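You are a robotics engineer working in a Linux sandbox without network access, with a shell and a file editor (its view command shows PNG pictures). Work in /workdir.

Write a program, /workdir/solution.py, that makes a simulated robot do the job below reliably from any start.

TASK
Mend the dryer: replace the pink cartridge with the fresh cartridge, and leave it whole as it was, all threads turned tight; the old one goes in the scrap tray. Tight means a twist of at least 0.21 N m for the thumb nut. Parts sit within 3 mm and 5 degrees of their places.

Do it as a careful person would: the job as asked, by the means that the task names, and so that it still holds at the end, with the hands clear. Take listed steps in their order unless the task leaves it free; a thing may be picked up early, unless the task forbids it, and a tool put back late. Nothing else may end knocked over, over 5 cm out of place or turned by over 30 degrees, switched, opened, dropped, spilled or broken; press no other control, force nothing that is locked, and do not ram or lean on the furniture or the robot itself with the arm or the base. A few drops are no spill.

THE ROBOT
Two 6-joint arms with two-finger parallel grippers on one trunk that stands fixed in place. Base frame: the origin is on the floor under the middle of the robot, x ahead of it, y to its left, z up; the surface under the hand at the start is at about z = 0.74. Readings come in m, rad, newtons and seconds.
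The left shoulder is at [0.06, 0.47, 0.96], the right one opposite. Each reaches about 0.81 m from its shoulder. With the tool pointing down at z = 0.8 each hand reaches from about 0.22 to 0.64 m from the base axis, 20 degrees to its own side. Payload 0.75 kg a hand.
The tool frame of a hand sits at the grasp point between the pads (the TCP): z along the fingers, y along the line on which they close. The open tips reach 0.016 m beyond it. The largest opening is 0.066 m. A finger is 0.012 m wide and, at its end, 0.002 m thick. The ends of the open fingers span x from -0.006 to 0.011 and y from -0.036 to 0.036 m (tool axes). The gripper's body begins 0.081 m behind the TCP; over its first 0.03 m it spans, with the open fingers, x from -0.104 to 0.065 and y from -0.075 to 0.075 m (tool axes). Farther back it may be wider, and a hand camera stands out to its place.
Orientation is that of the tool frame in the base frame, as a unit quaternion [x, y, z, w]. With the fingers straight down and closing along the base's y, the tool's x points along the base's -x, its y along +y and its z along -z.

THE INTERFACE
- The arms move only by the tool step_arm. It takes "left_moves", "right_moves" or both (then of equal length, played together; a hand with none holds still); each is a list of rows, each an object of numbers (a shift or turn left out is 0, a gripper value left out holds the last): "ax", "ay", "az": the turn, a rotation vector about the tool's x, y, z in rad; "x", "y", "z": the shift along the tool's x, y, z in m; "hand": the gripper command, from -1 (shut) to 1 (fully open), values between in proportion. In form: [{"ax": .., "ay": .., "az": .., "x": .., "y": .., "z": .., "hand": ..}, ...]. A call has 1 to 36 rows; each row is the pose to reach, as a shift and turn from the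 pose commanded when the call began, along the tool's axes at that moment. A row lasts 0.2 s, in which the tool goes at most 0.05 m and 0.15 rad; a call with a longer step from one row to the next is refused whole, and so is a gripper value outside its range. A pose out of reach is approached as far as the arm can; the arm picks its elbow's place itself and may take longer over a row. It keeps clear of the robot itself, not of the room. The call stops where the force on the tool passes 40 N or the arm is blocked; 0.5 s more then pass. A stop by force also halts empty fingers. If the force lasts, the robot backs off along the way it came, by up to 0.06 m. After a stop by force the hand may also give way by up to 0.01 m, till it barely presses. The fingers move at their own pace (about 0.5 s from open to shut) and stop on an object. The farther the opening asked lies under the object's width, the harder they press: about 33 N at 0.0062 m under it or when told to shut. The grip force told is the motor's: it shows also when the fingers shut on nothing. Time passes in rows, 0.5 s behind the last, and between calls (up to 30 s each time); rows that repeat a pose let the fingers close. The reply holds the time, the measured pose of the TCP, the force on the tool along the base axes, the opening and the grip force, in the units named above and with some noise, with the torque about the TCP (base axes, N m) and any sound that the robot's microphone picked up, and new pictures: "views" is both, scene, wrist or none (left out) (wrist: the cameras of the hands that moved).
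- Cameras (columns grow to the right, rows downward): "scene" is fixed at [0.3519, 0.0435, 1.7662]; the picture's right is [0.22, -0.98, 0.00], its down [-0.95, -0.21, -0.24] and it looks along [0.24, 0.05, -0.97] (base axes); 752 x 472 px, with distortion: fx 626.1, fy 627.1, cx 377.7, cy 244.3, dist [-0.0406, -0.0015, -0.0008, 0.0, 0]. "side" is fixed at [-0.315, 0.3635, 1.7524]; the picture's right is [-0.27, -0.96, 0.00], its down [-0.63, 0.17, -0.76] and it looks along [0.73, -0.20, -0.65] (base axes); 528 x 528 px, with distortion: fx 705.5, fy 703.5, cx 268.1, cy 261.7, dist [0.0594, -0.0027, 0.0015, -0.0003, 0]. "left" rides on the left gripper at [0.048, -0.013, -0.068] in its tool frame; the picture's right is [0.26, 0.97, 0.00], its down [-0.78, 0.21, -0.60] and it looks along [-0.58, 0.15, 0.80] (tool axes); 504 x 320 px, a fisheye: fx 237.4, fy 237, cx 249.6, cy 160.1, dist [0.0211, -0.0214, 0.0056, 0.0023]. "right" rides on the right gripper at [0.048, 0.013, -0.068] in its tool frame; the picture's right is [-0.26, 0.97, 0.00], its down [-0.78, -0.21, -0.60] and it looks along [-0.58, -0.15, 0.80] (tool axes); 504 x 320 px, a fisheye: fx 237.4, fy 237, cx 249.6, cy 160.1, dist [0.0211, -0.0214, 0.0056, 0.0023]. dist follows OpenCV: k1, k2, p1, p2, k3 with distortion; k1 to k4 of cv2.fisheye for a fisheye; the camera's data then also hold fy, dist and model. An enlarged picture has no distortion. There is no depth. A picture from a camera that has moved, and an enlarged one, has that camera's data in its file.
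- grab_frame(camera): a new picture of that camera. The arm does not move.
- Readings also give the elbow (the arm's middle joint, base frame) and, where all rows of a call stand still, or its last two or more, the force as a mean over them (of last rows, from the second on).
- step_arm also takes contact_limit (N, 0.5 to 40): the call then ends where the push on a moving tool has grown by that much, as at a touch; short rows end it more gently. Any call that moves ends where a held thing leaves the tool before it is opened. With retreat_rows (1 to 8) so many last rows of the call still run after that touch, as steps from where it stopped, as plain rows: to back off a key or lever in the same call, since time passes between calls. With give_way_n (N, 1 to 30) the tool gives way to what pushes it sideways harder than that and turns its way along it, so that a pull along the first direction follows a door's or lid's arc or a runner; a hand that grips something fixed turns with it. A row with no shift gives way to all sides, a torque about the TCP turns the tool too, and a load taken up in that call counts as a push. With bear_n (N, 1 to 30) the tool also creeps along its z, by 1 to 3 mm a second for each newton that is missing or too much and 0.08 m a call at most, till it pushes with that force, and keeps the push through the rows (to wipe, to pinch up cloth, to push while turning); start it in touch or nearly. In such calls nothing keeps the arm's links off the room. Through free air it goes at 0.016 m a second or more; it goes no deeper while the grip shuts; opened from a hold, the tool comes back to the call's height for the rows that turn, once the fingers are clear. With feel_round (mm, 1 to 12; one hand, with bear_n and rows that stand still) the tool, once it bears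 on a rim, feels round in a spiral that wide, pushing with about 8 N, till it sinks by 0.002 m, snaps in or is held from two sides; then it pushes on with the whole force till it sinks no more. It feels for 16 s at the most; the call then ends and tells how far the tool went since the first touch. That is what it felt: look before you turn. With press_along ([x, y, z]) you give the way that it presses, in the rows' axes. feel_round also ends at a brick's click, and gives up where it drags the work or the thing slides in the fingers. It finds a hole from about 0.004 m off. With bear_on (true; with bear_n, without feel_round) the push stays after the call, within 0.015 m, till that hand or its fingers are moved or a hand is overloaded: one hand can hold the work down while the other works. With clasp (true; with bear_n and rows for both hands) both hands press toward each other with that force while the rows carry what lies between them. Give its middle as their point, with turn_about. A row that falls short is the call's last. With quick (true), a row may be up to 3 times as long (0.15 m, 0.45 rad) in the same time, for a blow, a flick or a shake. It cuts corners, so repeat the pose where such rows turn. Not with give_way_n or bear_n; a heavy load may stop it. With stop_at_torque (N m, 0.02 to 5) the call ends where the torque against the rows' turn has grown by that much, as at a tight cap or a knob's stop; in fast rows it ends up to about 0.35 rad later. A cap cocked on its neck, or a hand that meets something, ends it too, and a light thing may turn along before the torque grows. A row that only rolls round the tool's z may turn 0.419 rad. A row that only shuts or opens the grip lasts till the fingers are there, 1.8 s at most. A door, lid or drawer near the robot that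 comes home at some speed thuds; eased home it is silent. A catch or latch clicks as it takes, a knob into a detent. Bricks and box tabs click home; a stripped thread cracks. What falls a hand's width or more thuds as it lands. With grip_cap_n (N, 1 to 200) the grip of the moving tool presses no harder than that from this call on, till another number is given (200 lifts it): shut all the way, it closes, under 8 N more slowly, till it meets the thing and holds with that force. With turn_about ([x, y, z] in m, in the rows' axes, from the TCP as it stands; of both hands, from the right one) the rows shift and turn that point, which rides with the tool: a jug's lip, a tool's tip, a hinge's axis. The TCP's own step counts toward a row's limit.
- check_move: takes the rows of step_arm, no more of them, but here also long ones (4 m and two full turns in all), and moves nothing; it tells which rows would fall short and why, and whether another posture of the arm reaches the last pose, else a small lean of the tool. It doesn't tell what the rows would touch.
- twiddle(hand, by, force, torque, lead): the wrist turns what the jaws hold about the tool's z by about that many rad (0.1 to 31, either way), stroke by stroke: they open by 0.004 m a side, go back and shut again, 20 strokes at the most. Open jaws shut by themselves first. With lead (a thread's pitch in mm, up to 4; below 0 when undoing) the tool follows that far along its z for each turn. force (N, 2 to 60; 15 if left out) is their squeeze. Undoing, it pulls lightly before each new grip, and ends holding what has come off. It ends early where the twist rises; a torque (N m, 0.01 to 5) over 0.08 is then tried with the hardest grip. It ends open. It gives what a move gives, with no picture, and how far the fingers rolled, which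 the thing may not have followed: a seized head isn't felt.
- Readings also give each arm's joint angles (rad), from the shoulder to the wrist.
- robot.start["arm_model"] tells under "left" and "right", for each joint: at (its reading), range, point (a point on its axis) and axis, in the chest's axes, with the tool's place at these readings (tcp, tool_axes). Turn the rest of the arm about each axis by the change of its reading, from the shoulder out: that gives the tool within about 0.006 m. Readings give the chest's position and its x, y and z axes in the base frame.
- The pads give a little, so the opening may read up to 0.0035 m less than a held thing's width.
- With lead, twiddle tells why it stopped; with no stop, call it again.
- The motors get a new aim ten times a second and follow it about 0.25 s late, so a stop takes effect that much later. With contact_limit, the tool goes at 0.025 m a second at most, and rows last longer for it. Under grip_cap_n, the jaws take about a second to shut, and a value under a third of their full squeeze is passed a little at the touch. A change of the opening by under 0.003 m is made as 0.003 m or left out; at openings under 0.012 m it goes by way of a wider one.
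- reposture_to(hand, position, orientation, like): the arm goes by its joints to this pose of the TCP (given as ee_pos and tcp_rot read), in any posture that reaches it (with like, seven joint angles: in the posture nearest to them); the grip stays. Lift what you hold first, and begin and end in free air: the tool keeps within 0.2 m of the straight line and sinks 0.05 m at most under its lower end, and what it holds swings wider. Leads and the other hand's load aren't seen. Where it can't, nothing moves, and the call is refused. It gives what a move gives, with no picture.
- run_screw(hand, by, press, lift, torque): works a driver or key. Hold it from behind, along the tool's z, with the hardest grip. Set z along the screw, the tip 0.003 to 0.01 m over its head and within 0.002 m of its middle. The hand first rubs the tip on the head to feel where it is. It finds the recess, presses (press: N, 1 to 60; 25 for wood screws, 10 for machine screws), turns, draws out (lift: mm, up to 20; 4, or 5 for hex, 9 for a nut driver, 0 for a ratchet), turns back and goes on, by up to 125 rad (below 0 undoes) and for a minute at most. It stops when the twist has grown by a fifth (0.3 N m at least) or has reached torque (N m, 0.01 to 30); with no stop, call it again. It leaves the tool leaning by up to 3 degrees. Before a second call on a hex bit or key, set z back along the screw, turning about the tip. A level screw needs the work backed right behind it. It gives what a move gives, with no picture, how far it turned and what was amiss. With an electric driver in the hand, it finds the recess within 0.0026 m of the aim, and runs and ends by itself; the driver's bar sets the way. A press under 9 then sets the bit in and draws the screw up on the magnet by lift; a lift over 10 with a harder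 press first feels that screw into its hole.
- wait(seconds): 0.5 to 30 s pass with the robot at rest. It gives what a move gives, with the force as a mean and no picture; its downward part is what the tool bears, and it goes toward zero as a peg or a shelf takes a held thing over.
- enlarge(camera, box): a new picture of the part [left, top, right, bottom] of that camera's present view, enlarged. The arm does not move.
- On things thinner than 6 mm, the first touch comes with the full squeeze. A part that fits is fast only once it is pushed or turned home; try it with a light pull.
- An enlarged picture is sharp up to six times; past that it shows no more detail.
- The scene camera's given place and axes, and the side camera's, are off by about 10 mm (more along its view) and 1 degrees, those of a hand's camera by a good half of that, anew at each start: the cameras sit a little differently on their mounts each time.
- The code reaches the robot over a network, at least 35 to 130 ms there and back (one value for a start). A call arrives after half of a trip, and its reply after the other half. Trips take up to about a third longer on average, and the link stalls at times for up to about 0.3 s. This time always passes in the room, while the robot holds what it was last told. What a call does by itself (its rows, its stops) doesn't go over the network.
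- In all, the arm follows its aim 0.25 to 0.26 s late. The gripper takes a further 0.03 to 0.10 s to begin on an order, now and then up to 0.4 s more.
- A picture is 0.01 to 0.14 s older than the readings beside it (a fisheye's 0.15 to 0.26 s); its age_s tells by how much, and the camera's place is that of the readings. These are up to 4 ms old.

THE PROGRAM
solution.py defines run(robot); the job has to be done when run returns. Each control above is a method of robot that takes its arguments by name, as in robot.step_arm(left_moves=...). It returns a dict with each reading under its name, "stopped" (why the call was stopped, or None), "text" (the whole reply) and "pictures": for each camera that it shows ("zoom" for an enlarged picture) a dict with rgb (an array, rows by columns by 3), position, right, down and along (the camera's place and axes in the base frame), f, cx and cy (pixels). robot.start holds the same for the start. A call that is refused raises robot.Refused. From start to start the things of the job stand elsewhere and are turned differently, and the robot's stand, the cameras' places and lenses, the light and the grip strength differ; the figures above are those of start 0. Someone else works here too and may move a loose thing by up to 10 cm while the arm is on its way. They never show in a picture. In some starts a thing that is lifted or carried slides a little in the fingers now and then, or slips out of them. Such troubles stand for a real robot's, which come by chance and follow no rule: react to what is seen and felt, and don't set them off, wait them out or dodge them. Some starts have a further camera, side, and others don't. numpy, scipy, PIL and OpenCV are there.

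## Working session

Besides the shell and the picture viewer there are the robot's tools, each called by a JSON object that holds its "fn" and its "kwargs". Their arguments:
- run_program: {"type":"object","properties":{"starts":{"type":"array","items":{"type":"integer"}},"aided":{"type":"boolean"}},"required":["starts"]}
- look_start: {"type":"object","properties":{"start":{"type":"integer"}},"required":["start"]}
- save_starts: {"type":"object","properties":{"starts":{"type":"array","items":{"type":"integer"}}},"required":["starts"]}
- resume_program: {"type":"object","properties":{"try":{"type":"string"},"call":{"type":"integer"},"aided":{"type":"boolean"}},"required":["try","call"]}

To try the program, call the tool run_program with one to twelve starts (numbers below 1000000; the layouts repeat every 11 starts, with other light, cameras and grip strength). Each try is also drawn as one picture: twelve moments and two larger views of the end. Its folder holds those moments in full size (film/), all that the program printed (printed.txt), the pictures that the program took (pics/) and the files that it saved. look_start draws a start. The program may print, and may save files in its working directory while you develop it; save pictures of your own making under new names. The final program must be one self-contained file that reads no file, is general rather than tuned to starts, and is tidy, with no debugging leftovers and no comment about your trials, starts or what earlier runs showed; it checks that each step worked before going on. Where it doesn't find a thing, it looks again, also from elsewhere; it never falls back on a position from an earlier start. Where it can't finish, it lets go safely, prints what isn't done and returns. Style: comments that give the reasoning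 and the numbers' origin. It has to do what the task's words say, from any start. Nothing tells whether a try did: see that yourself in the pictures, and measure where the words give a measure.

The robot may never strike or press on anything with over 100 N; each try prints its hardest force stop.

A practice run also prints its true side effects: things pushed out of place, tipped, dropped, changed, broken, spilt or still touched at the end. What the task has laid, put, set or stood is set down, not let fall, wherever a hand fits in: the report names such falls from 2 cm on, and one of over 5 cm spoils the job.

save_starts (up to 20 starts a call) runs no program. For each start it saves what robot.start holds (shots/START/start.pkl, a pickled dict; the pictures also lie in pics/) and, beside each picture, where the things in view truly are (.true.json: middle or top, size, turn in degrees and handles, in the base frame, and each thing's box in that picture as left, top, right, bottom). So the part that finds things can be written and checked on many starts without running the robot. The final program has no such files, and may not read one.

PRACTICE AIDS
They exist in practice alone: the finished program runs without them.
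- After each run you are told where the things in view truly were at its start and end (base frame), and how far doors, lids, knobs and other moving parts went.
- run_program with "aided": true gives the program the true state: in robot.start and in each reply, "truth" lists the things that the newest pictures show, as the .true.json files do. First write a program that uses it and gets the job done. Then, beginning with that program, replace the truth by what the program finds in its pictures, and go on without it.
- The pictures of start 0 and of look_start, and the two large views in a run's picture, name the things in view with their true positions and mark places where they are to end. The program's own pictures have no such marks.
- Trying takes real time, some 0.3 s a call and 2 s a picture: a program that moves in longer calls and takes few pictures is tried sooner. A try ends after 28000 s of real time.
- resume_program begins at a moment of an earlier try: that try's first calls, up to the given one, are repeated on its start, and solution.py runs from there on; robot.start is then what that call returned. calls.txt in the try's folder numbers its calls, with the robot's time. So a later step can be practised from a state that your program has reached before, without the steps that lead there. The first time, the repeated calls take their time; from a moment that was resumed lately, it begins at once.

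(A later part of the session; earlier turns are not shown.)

View /workdir/pics/m.png

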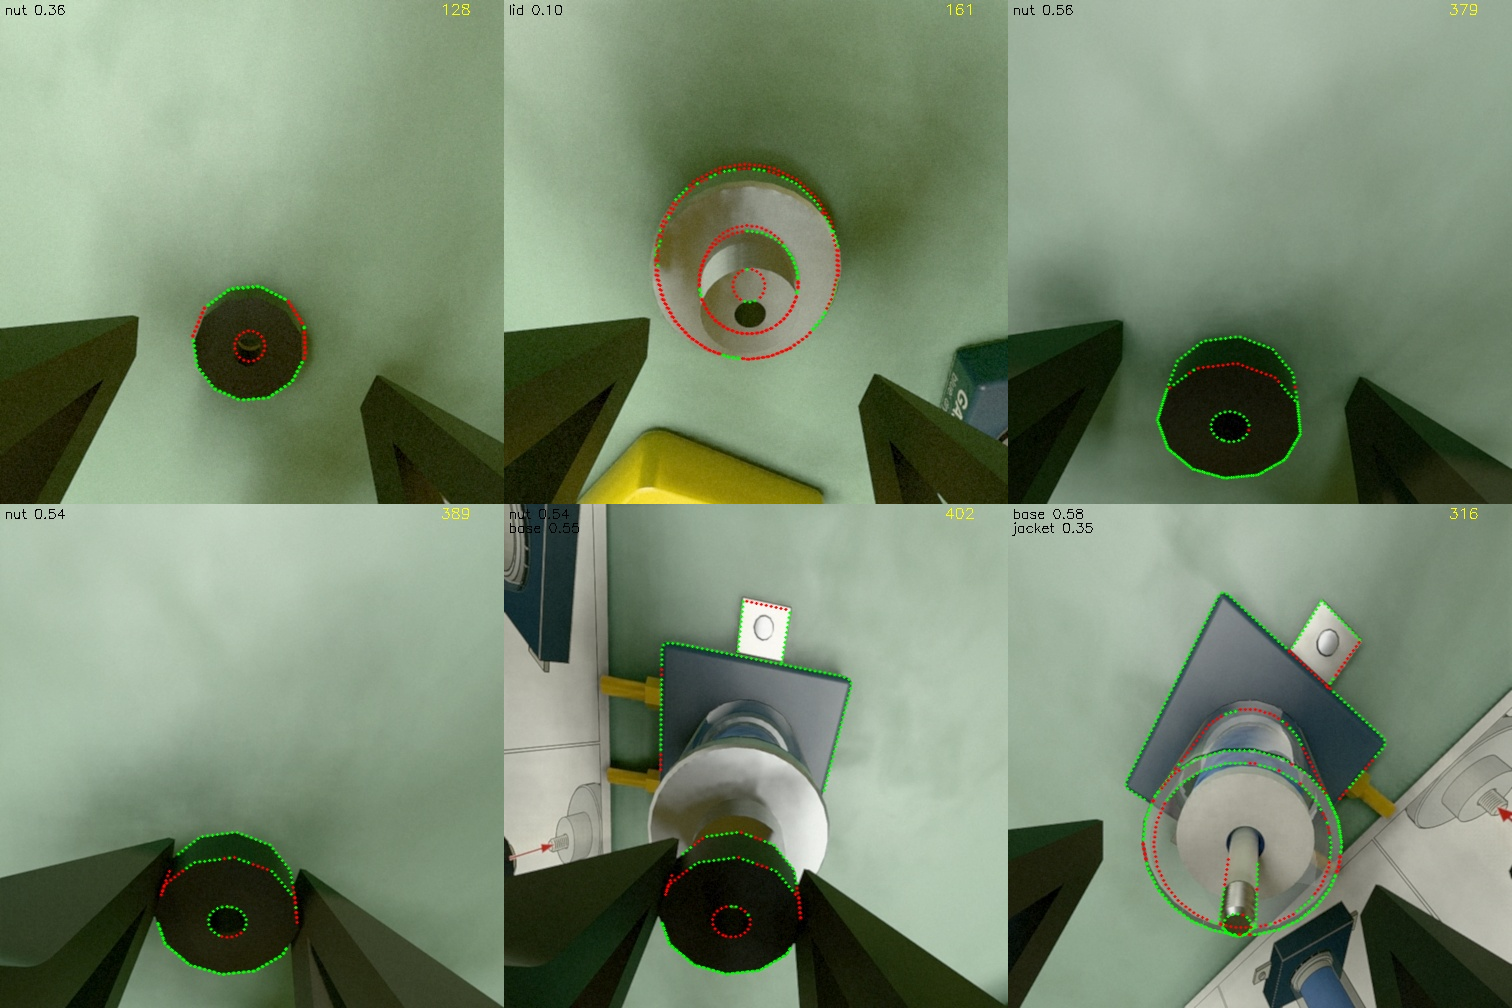

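```bash
cd /workdir && ls && wc -l src/*.py
```

```text
__pycache__
dev
pics
runs
shots
solution.py
src
start0
   84 src/a_head.py
  101 src/b_shapes.py
  142 src/c_vision.py
  252 src/d_arm.py
  102 src/e_room.py
  254 src/f_plan.py
  371 src/g_job.py
 1306 total
```

```bash
cd /workdir && cat src/a_head.py src/b_shapes.py src/c_vision.py
```

```text
"""Change the cartridge of the gas dryer.

Nut, lid and jacket come off the dryer's rod and are stood on free table; the pink
cartridge goes to the tray, the fresh one onto the rod, and the rest back on.

The arm's readings are millimetres and degrees off, far more than the play of the
parts on the rod.  So each grip and each fit is aimed with the hand's own camera:
the outline of a known shape is laid over the picture, and that tells where the
thing lies as seen from the fingers.  Lengths are in m and angles in rad, except
that shapes are written in mm.
"""
import itertools
from collections import namedtuple

import cv2
import numpy as np
from numpy.linalg import inv, norm
from scipy.spatial import ConvexHull
from scipy.spatial.transform import Rotation

UP = np.array([0.0, 0.0, 1.0])
TABLE_Z = 0.74  # from the robot's description; the first close look corrects it


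class Trouble(Exception):
    """A step did not work out; the text says which."""


# ---------------------------------------------------------------- poses

def frame(rotation=None, position=(0, 0, 0)):
    pose = np.eye(4)
    if rotation is not None:
        pose[:3, :3] = rotation
    pose[:3, 3] = position
    return pose


def turn(vector):
    return cv2.Rodrigues(np.asarray(vector, float))[0]


def turn_vector(rotation):
    return Rotation.from_matrix(rotation).as_rotvec()


def twist(step):
    """The pose for six numbers: a shift and a rotation vector."""
    return frame(turn(step[3:]), step[:3])


def untwist(pose):
    return np.r_[pose[:3, 3], turn_vector(pose[:3, :3])]


def apply(pose, points):
    return points @ pose[:3, :3].T + pose[:3, 3]


def moved(pose, shift):
    return frame(pose[:3, :3], pose[:3, 3] + shift)


def carry_over(pose):
    """The matrix that takes a small twist from the frame at pose to the outer frame."""
    rotation = pose[:3, :3]
    lever = np.cross(pose[:3, 3], rotation.T).T
    return np.block([[rotation, lever], [np.zeros((3, 3)), rotation]])


def spread(*deviations):
    return np.diag(np.square(deviations))


def angle_between(a, b):
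    return np.arctan2(norm(np.cross(a, b)), np.dot(a, b))


def swing(a, b):
    """The least rotation that takes the direction a to b."""
    axis = np.cross(a, b)
    return turn(axis / max(norm(axis), 1e-9) * angle_between(a, b))


# ---------------------------------------------------------------- shapes

# An ink tells how the inside of a piece differs from what lies around it, as weights
# of red, green and blue.  ANY takes each change of colour, as bare metal and glass need.
ANY, DARK, LIGHT = (0, 0, 0), (-0.33, -0.33, -0.33), (0.33, 0.33, 0.33)
BLUE, PINK, YELLOW = (-0.7, 0, 0.7), (0.7, -0.7, 0), (0.5, 0, -0.5)


class Piece:
    """A convex solid or a flat face, given in mm.  With no ink, it is not looked for."""

    def __init__(self, points, ink=None, clear=False):
        self.points = np.asarray(points, float) / 1000
        self.ink = ink
        flat = np.linalg.matrix_rank(self.points - self.points[0], 1e-6) < 3
        self.faces = None if flat else np.unique(ConvexHull(self.points).equations.round(7), axis=0)
        self.opaque = not flat and not clear
        self.cut = np.zeros(len(self.points), bool)  # corners where the real thing goes on

    def hides(self, points, eye, slack):
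        """Which points lie behind this piece, shrunk by slack, as seen from the eye."""
        outside = self.faces[:, :3] @ eye + self.faces[:, 3] + slack
        closing = (points - eye) @ self.faces[:, :3].T
        with np.errstate(divide="ignore", invalid="ignore"):
            at = -outside / closing
        enters = np.where(closing < 0, at, 0).max(1).clip(0)
        leaves = np.where(closing > 0, at, 1).min(1).clip(max=1)
        return enters < leaves

    def distance(self, points):
        return (points @ self.faces[:, :3].T + self.faces[:, 3]).max(1)

    def raised(self, height, inked=True):
        return Piece((self.points + UP * height) * 1000, self.ink if inked else None, not self.opaque)


def lathe(profile, ink=None, sides=24, clear=False):
    """A round piece about z, from (radius, height) pairs; a single pair makes a disc."""
    angles = np.arange(sides) * 2 * np.pi / sides
    return Piece([(r * np.cos(a), r * np.sin(a), z) for r, z in profile for a in angles], ink, clear)


def block(xs, ys, zs, ink=None, rounding=0.0):
    corners = np.array(list(itertools.product(xs, ys, zs)), float)
    ways = np.array([w for w in itertools.product((-1, 0, 1), repeat=3) if any(w)], float)
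    ways /= norm(ways, axis=1)[:, None]
    points = [corner + rounding * (way - out) for corner, out in zip(corners, np.sign(corners - corners.mean(0)))
              for way in ways if (way * out >= 0).all()]
    return Piece(np.unique(points, axis=0), ink)


def fingers(gap, whole=False):
    """The fingers in the tool frame: their last 26 mm, which are plain wedges and were
    measured in the hand camera's picture, or a hull that holds them up to the body."""
    root = ([(x, y, -75) for x in (-26, 26) for y in (6, 40)] if whole
            else [(x, y, -10) for x in (-10.8, 13.3) for y in (2.7, 13.3)])
    wedge = np.array([(x, y, 16) for x in (-1.7, 8.3) for y in (0, 1.6)] + root) + (0, gap * 500, 0)
    pair = [Piece(wedge * (1, side, 1), DARK) for side in (1, -1)]
    for finger in pair:
        finger.cut[4:] = True
    return pair


def cartridge(ink):
    return [lathe([(20, 0), (20, 6.9)], ANY), lathe([(19.6, 6.9), (19.6, 68.1)], ink),
            lathe([(20, 68.1), (20, 75)], ANY), lathe([(20, 75)], ANY), lathe([(5.7, 75)], ink)]


# All shapes stand on z = 0.  Their sizes were measured in enlarged pictures.
NUT = [lathe([(7, 0), (7, 3)]), lathe([(16, 3), (16, 16)], DARK, sides=12),
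       lathe([(16, 16)], ANY, sides=12), lathe([(4.25, 16)], ANY)]
LID = [lathe([(23, 0), (24.5, 2), (24.5, 6)]), lathe([(29, 6), (29, 12), (28, 14.5)], ANY),
       lathe([(28, 14.5)], ANY), lathe([(14, 14.5), (14, 28)], ANY), lathe([(14, 28)], ANY),
       lathe([(4.5, 28)], ANY)]
JACKET = [lathe([(28, 0), (28, 90)], ANY, clear=True), lathe([(28, 90)], ANY), lathe([(25.1, 90)], ANY)]
BASE = [block((-44.8, 44.8), (-44.8, 44.8), (0, 24), DARK, rounding=2.7),
        block((44, 66.1), (-11.2, 11.2), (3.2,), ANY), block((-66.1, -44), (-11.2, 11.2), (3.2,), ANY),
        lathe([(24.3, 24), (24.3, 28.4), (22.5, 31)]), lathe([(22.5, 31)], ANY),
        lathe([(4, 31), (4, 144.2), (3, 146)], ANY), lathe([(3, 146)], ANY)]
DRYER_HULL = [block((-45, 45), (-45, 45), (0, 24)), lathe([(78, 0), (78, 18)]),  # tabs and nozzles
              lathe([(24.3, 24), (24.3, 31)]), lathe([(4, 31), (4, 146)])]
TRAY = [block((-65, 65), (-60, 60), (0, 35), YELLOW, rounding=3)]
ROD_TOP, TRAY_FLOOR = 0.146, 0.004


class Part:
    """A loose, round part.  It is pinched at the height grip, where it is width wide;
    seat is the height of its foot on the dryer."""

    def __init__(self, name, shape, grip, width, seat, either_end=False):
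        self.name, self.shape, self.grip, self.width, self.seat = name, shape, grip, width, seat
        self.either_end = either_end
        corners = np.vstack([piece.points for piece in shape])
        self.radius, self.height = norm(corners[:, :2], axis=1).max(), corners[:, 2].max()
        self.hull = [Piece(piece.points * 1000) for piece in shape if piece.faces is not None]
        self.skin = np.vstack([piece.points[::3] for piece in self.hull])
        self.pose = None     # in the base frame, as last seen
        self.on_rod = False
        self.unsure = 0.002  # how far it may be from that pose


# ---------------------------------------------------------------- laying a shape over a picture

Outline = namedtuple("Outline", "points normals inks")
Fit = namedtuple("Fit", "pose spread score")  # pose: of the shape in the camera's frame


class View:
    """An enlarged picture, which is free of distortion."""

    def __init__(self, picture):
        self.rgb = picture["rgb"].astype(np.float32)
        self.size = np.array(self.rgb.shape[1::-1])
        self.f, self.centre = picture["f"], np.array([picture["cx"], picture["cy"]])
        axes = np.column_stack([picture["right"], picture["down"], picture["along"]])
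        self.pose = frame(Rotation.from_matrix(axes).as_matrix(), picture["position"])
        # Divided by the brightness around it, an edge counts the same in light and shade;
        # the 30 grey levels keep the grain of black areas from counting as edges.
        light = cv2.GaussianBlur(self.rgb.mean(2), (0, 0), 25)[..., None] + 30
        self.sharp = cv2.GaussianBlur(self.rgb, (0, 0), 0.8) / light
        self.soft = cv2.GaussianBlur(self.sharp, (0, 0), 2.0)

    def project(self, points):
        return self.f * points[..., :2] / points[..., 2:] + self.centre

    def ray(self, pixels):
        flat = (np.asarray(pixels, float) - self.centre) / self.f
        return np.concatenate([flat, np.ones_like(flat[..., :1])], -1)

    def on_level(self, pixels, z):
        """Where the rays of these pixels meet the level plane at height z."""
        rays = self.ray(pixels) @ self.pose[:3, :3].T
        return self.pose[:3, 3] + rays * (z - self.pose[2, 3]) / rays[..., 2:]


def sample(image, pixels):
    pixels = pixels.astype(np.float32)
    return cv2.remap(image, pixels[..., 0], pixels[..., 1], cv2.INTER_LINEAR, borderMode=cv2.BORDER_REPLICATE)


def outline(view, shape, pose, blockers, spacing=5.0):
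    """Points along the visible rims of a shape, with the outward direction in the picture.
    Blockers are (pose, shape) pairs, in the camera's frame too, that may stand in front."""
    found = [np.zeros((0, 8))]
    for piece in shape:
        corners = apply(pose, piece.points)
        if piece.ink is None or corners[:, 2].min() < 0.01:
            continue
        pixels = view.project(corners)
        first = cv2.convexHull(pixels.astype(np.float32), returnPoints=False)[:, 0]
        second = np.roll(first, -1)
        sides = pixels[second] - pixels[first]
        ends = np.r_[0, np.cumsum(norm(sides, axis=1))]
        along = np.arange(spacing / 2, ends[-1], spacing)
        side = np.searchsorted(ends, along) - 1
        a, b, length = first[side], second[side], np.diff(ends)[side]
        share = (along - ends[side]) / length
        share = share * corners[a, 2] / (share * corners[a, 2] + (1 - share) * corners[b, 2])
        points = piece.points[a] + share[:, None] * (piece.points[b] - piece.points[a])
        at = view.project(apply(pose, points))
        seen = ((at > 3) & (at < view.size - 4)).all(1) & ~(piece.cut[a] & piece.cut[b])
        normals = np.c_[sides[side, 1], -sides[side, 0]] / length[:, None]
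        found.append(np.c_[points, normals, np.tile(piece.ink, (len(points), 1))][seen])
    found = np.vstack(found)
    # A shape's own pieces are shrunk so as not to hide their rims; others are grown for safety.
    for where, pieces, slack in [(pose, shape, 0.0003)] + [(*blocker, -0.001) for blocker in blockers]:
        to_blocker = inv(where)
        for piece in pieces:
            if piece.opaque:
                found = found[~piece.hides(apply(to_blocker @ pose, found[:, :3]), to_blocker[:3, 3], slack)]
    return Outline(found[:, :3], found[:, 3:5], found[:, 5:])


def contrast(inside, outside, inks):
    step = inside - outside
    inked = np.einsum("ijk,ik->ij", step, inks).clip(0)
    return np.where(inks.any(1)[:, None], inked, np.sqrt(np.einsum("ijk,ijk->ij", step, step)) / 1.5)


def edges_across(view, pixels, rim, reach):
    """For each point of a rim, the four best edges within reach px: offset and merit (0 to 1)."""
    offsets = np.arange(-reach - 1, reach + 1.01, 0.5)
    across = pixels[:, None] + rim.normals[:, None] * offsets[:, None]
    tangent = (rim.normals[:, ::-1] * (-1, 1))[:, None]
    colours = sum(sample(view.sharp, across + tangent * k) for k in (-1.5, 0, 1.5)) / 3
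    strength = contrast(colours[:, :-2], colours[:, 2:], rim.inks)
    before, here, after = strength[:, :-2], strength[:, 1:-1], strength[:, 2:]
    # A step of 5 % counts half: that is about twice the grain.
    merit = ((here >= after) & (here > before)) * here**2 / (here**2 + 0.05**2) * (1 + np.tanh(here / 0.3)) / 2
    peak = offsets[2:-2] + 0.25 * ((before - after) / np.minimum(before - 2 * here + after, -1e-6)).clip(-1, 1)
    best = np.argsort(-merit, axis=1)[:, :4]
    return np.take_along_axis(peak, best, 1), np.take_along_axis(merit, best, 1)


def slide(view, shape, pose, blockers, reach):
    """Slides the outline over the picture by up to reach px: the best (merit, pose)."""
    rim = outline(view, shape, pose, blockers, 7.0)
    if len(rim.points) < 12:
        return 0.0, pose
    rim = Outline(*(values[::len(values) // 120 + 1] for values in rim))
    pixels = view.project(apply(pose, rim.points))
    shifts = np.array(list(itertools.product(np.arange(-reach, reach + 1, 3.0), repeat=2)))
    at, out = pixels[:, None] + shifts, rim.normals[:, None] * 2.5
    merit = np.tanh(contrast(sample(view.soft, at - out), sample(view.soft, at + out), rim.inks) / 0.15).mean(0)
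    middle = pixels.mean(0)
    return merit.max(), frame(swing(view.ray(middle), view.ray(middle + shifts[merit.argmax()]))) @ pose


def snap(view, shape, pose, blockers, expected, doubt):
    """Draws the outline onto the picture's edges, from 8 px off down to less than one.
    The expected pose and its covariance settle whatever the edges leave open."""
    stiffness = inv(doubt)
    for width in (8, 4, 2, 1, 0.7):
        rim = outline(view, shape, pose, blockers)
        if len(rim.points) < 15:
            return Fit(pose, doubt, 0.0)
        points = apply(pose, rim.points)
        offsets, merit = edges_across(view, view.project(points), rim, 3 * width + 2)
        pull = np.c_[rim.normals, -(rim.normals * points[:, :2]).sum(1) / points[:, 2]] * view.f / points[:, 2:]
        pull = pull @ pose[:3, :3]
        slope = np.c_[pull, np.cross(rim.points, pull)]
        astray, step = untwist(inv(expected) @ pose), np.zeros(6)
        for narrowing in np.linspace(1.3, 0.8, 6):
            like = merit * np.exp(-0.5 * ((offsets - (slope @ step)[:, None]) / (width * narrowing))**2)
            weight = like / (like.sum(1, keepdims=True) + 0.1) / (1 + width**2 / 2)
            firmness = slope.T @ (slope * weight.sum(1)[:, None]) + stiffness
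            step = np.linalg.solve(firmness, slope.T @ (weight * offsets).sum(1) - stiffness @ astray)
        pose = pose @ twist(step)
    support = (merit * np.exp(-0.5 * (offsets - (slope @ step)[:, None])**2)).max(1)
    astray += step
    # The score is the share of the outline that lies on edges, less a little for straying.
    return Fit(pose, inv(firmness), support.sum() / (len(support) + 5) - 0.004 * astray @ stiffness @ astray)


def match(view, shape, expected, doubt, blockers=(), tries=8, reach=30):
    """The best fit from the expected pose and from poses scattered around it."""
    scatter = np.random.default_rng(0).normal(size=(tries, 6)) @ np.linalg.cholesky(doubt).T
    starts = [expected] + [expected @ twist(step) for step in scatter]
    slid = sorted((slide(view, shape, start, blockers, reach) for start in starts), key=lambda s: -s[0])
    starts = [expected] + [pose for _, pose in slid[:5]]
    return max((snap(view, shape, start, blockers, expected, doubt) for start in starts), key=lambda f: f.score)
```

```bash
cd /workdir && cat src/d_arm.py
```

```text
# ---------------------------------------------------------------- the arms

class Slipped(Trouble):
    """The part is no longer between the fingers."""


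class Chain:
    """The six moving joints: waist, shoulder, elbow, forearm, wrist, roll."""

    def __init__(self, start, side):
        model = start["arm_model"][side]
        chest = frame(np.transpose(start["chest axes"]), start["chest position"])
        self.used = norm(model["axis"], axis=1) > 0.5
        self.rest = np.array(model["at"])[self.used]
        self.axes = np.array(model["axis"])[self.used] @ chest[:3, :3].T
        self.axes /= norm(self.axes, axis=1)[:, None]
        self.pivots = apply(chest, np.array(model["point"])[self.used])
        self.shoulder = self.pivots[1]
        axes = Rotation.from_matrix(chest[:3, :3] @ np.transpose(model["tool_axes"])).as_matrix()
        self.tool = frame(axes, apply(chest, np.array(model["tcp"])))
        self.low, self.high = np.transpose(model["range"])[:, self.used]
        self.low[2] = 0.42  # the elbow is straight at 0.2, where the arm can't be steered

    def unfold(self, joints):
        """The tool's pose, and its shift and turn for a turn of each joint."""
        pose, axes, pivots = np.eye(4), [], []
        for axis, pivot, angle in zip(self.axes, self.pivots, joints - self.rest):
            axes.append(pose[:3, :3] @ axis)
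            pivots.append(apply(pose, pivot))
            rotation = turn(axis * angle)
            pose = pose @ frame(rotation, pivot - rotation @ pivot)
        pose = pose @ self.tool
        return pose, np.vstack([np.cross(axes, pose[:3, 3] - pivots).T, np.transpose(axes)])

    def pose(self, joints):
        return self.unfold(joints)[0]

    def solve(self, goal, joints):
        """The joints near the given ones that come closest to the goal.  A radian counts
        as only 0.1 m, so that at the end of its reach the tool leans before it falls short."""
        weights = np.array([1, 1, 1, 0.1, 0.1, 0.1])
        for _ in range(25):
            pose, slopes = self.unfold(joints)
            miss = weights * np.r_[goal[:3, 3] - pose[:3, 3], turn_vector(goal[:3, :3] @ pose[:3, :3].T)]
            slopes = slopes * weights[:, None]
            for _ in range(2):
                step = np.linalg.solve(slopes.T @ slopes + 1e-6 * np.eye(6), slopes.T @ miss)
                at_stop = ((joints <= self.low) & (step < 0)) | ((joints >= self.high) & (step > 0))
                slopes = slopes * ~at_stop
            joints = np.clip(joints + step / max(1, abs(step).max() / 0.5), self.low, self.high)
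            if abs(step).max() < 1e-4:
                break
        return joints


Sighting = namedtuple("Sighting", "score pose error doubt")


class Hand:
    """One arm with its gripper and camera.  All poses here are the best guess of true ones."""

    ROW = ("x", "y", "z", "ax", "ay", "az")

    def __init__(self, robot, side):
        self.robot, self.side = robot, side
        self.chain = Chain(robot.start, side)
        self.take_readings(robot.start)
        self.command = self.joints.copy()
        picture = robot.start["pictures"][side]
        self.lens = picture["f"], picture["cx"], picture["cy"]
        self.eye, self.eye_known = inv(self.read) @ View(picture).pose, False
        self.error = np.zeros(6)  # shift and turn about the TCP, base axes, from the read pose to the true one
        self.fixes = []           # (joints, error, its covariance) as the camera has found them
        self.part = self.hold = None  # what is in the fingers, and its pose in the tool frame

    def take_readings(self, reply):
        def reading(name):
            return np.array(reply[f"{self.side}_{name}"], float)
        # The joints' angles are rounded to 1 mrad; the position, told to 0.1 mm, refines them.
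        joints = reading("joint angles")[self.chain.used]
        pose, slopes = self.chain.unfold(joints)
        self.joints = joints + np.linalg.pinv(slopes[:3]) @ (reading("ee_pos") - pose[:3, 3])
        self.read = self.chain.pose(self.joints)
        self.gap, self.torque = float(reading("finger_gap")), reading("ft_torque")

    def slack(self):
        """A joint sticks until its command is this far ahead of it (measured by moving each one
        to and fro).  The shoulder's friction grows with the arm's weight on it, so with the reach."""
        reach = norm((self.read[:3, 3] - self.chain.shoulder)[:2])
        return np.array([4.5, 26 * reach, 2.5, 1.0, 1.0, 4.5]) / 1000

    # ---- where the hand truly is

    def corrected(self, read, sign=1):
        return frame(turn(sign * self.error[3:]) @ read[:3, :3], read[:3, 3] + sign * self.error[:3])

    @property
    def pose(self):
        return self.corrected(self.read)

    @property
    def camera(self):
        return self.pose @ self.eye

    def pose_at(self, joints):
        return self.corrected(self.chain.pose(joints))

    def joints_for(self, goal, near):
        return self.chain.solve(self.corrected(goal, -1), near)

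    def nearest_fix(self, joints):
        """The error found in the most similar posture, and how far it can be trusted in this one.
        The error changes by about 4 mm and 0.03 rad per radian of the joints, hardly with the roll."""
        if not self.fixes:
            return np.zeros(6), spread(0.006, 0.006, 0.008, 0.05, 0.05, 0.05)
        apart = [norm((joints - fix[0]) * (1, 1, 1, 1, 1, 0.15)) for fix in self.fixes]
        index = np.argmin(apart - 0.01 * np.arange(len(apart)))  # the newer, the better
        shift, tilt = 0.0005 + 0.006 * min(apart[index], 1.2), 0.003 + 0.04 * min(apart[index], 1.2)
        return self.fixes[index][1], self.fixes[index][2] + spread(shift, shift, shift, tilt, tilt, tilt)

    # ---- seeing

    def look(self, half_width=0.5, below=0.0):
        """A picture from the top edge of the fisheye, which looks along the fingers, down to
        a little below its middle; both measures are in radians from that middle."""
        self.take_readings(self.robot.wait(seconds=0.5))  # the picture is up to 0.26 s old
        f, cx, cy = self.lens
        box = [cx - half_width * f, 0, cx + half_width * f, cy + below * f]
        return View(self.robot.enlarge(camera=self.side, box=[int(v) for v in box])["pictures"]["zoom"])

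    def find_eye(self):
        """The camera sits some 5 mm off its told place; the fingers in its picture give the true one."""
        for gap in (0.066, 0.045, 0.03):
            self.open(gap)
            fit = match(self.look(0.6, 0.3), fingers(self.gap), inv(self.eye),
                        spread(0.006, 0.006, 0.006, 0.004, 0.004, 0.004), tries=12, reach=45)
            if fit.score > 0.5:
                self.eye, self.eye_known = inv(fit.pose), True
                return
        raise Trouble(f"the {self.side} camera does not make out its fingers")

    def in_the_way(self, others=()):
        """What may hide something from the camera: the fingers, their load, and other (pose, shape)s."""
        blockers = [(inv(self.eye), fingers(self.gap, whole=True))]
        if self.part:
            blockers.append((inv(self.eye) @ self.hold, self.part.hull))
        return blockers + [(inv(self.camera) @ pose, shape) for pose, shape in others]

    def sight(self, view, shape, pose, doubt, others=(), **search):
        """Looks for a shape near a pose that is known up to the covariance doubt.  What the picture
        shows amiss is shared out between the thing and the hand by how unsure each one is."""
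        expected = inv(self.camera) @ pose
        own = self.nearest_fix(self.joints)[1]
        effect = -carry_over(inv(pose) @ frame(None, self.pose[:3, 3]))
        both = doubt + effect @ own @ effect.T
        fit = match(view, shape, expected, both, self.in_the_way(others), **search)
        pose = pose @ twist(doubt @ inv(both) @ untwist(inv(expected) @ fit.pose))
        tool = pose @ inv(fit.pose) @ inv(self.eye)
        gain = own @ effect.T @ inv(both)
        error = np.r_[tool[:3, 3] - self.read[:3, 3], turn_vector(tool[:3, :3] @ self.read[:3, :3].T)]
        return Sighting(fit.score, pose, error, own - gain @ (both - fit.spread) @ gain.T)

    def believe(self, sighting):
        self.error = sighting.error
        self.fixes.append((self.joints, sighting.error, sighting.doubt))

    # ---- moving

    def send(self, rows, **options):
        reply = self.robot.step_arm(**{f"{self.side}_moves": rows}, **options)
        self.take_readings(reply)
        if reply["stopped"]:
            self.command = self.joints.copy()  # after a stop the robot aims at where it is
        return reply["stopped"]

    def follow(self, path, pressing=False):
        """Goes through joint positions, each joint's command ahead by its slack.  When pressing,
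        what the arm has stayed behind is a push to be kept; in free air it is sag, and is written off."""
        for first in range(0, len(path), 20):
            slack = self.slack()
            if not pressing:
                self.command = self.joints + np.clip(self.command - self.joints, -slack, slack)
            origin, at, rows = inv(self.chain.pose(self.command)), self.joints, []
            for joints in path[first:first + 20]:
                moves = abs(joints - at) > 0.001  # the encoders count in steps of 1.5 mrad
                self.command = np.where(moves, joints + np.sign(joints - at) * slack, self.command)
                at = np.where(moves, joints, at)
                rows.append(dict(zip(self.ROW, untwist(origin @ self.chain.pose(self.command)).tolist())))
            self.check_hold(self.send(rows + rows[-1:]))

    def check_hold(self, stopped):
        if self.part and (self.gap < self.part.width - 0.008 or "left the tool" in (stopped or "")):
            raise Slipped(f"the {self.part.name} slipped out")
        if stopped:
            raise Trouble(f"the {self.side} arm was stopped: {stopped}")

    def straight(self, joints, goal, stride):
        """The joint positions along a straight line, stride m or 0.1 rad apart at most."""
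        start = self.pose_at(joints)
        shift, rotation = goal[:3, 3] - start[:3, 3], turn_vector(goal[:3, :3] @ start[:3, :3].T)
        count = int(max(norm(shift) / stride, norm(rotation) / 0.1)) + 1
        path = [joints]
        for share in np.arange(1, count + 1) / count:
            between = frame(turn(rotation * share) @ start[:3, :3], start[:3, 3] + shift * share)
            path.append(self.joints_for(between, path[-1]))
        return path[1:]

    def thinned(self, path):
        """Leaves out what positions it can, keeping the rows within 0.03 m and 0.11 rad."""
        poses, kept = [self.chain.pose(joints) for joints in path], []
        last = self.read
        for joints, pose, following in zip(path, poses, poses[1:]):
            step = untwist(inv(last) @ following)
            if norm(step[:3]) > 0.03 or norm(step[3:]) > 0.11:
                kept.append(joints)
                last = pose
        return kept + path[-1:]

    def line(self, goal, stride=0.01, pressing=False):
        self.follow(self.straight(self.joints, goal, stride), pressing)

    def settle(self, goal, point=(0, 0, 0), within=0.0007):
        """Nudges the hand until a point of the tool frame is over its goal; tells whether it got there."""
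        for _ in range(7):
            miss = apply(self.pose, np.array(point)) - apply(goal, np.array(point))
            askew = angle_between(self.pose[:3, 2], goal[:3, 2])
            if norm(miss[:2]) < within and abs(miss[2]) < 0.0015 and askew < 0.012:
                return True
            self.line(goal)
        return False

    def relax(self):
        """Takes the push out of the arm by aiming at where it is."""
        row = untwist(inv(self.chain.pose(self.command)) @ self.read)
        self.command = self.joints.copy()
        self.check_hold(self.send([dict(zip(self.ROW, row.tolist()))] * 2))

    def roll(self, angle, stride=0.4, **options):
        """Turns the tool about its z and nothing else; tells why it stopped, if it did."""
        count = int(abs(angle) / stride) + 1
        self.command[5] -= angle  # the last joint's axis is the tool's -z
        return self.send([{"az": angle * (i + 1) / count} for i in range(count)], **options)

    def open(self, gap):
        self.part = self.hold = None
        if abs(gap - self.gap) > 0.002:
            self.send([{"hand": float(np.clip(gap / 0.033 - 1, -1, 1))}])

    def shut(self):
        self.send([{"hand": -1.0}])
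```

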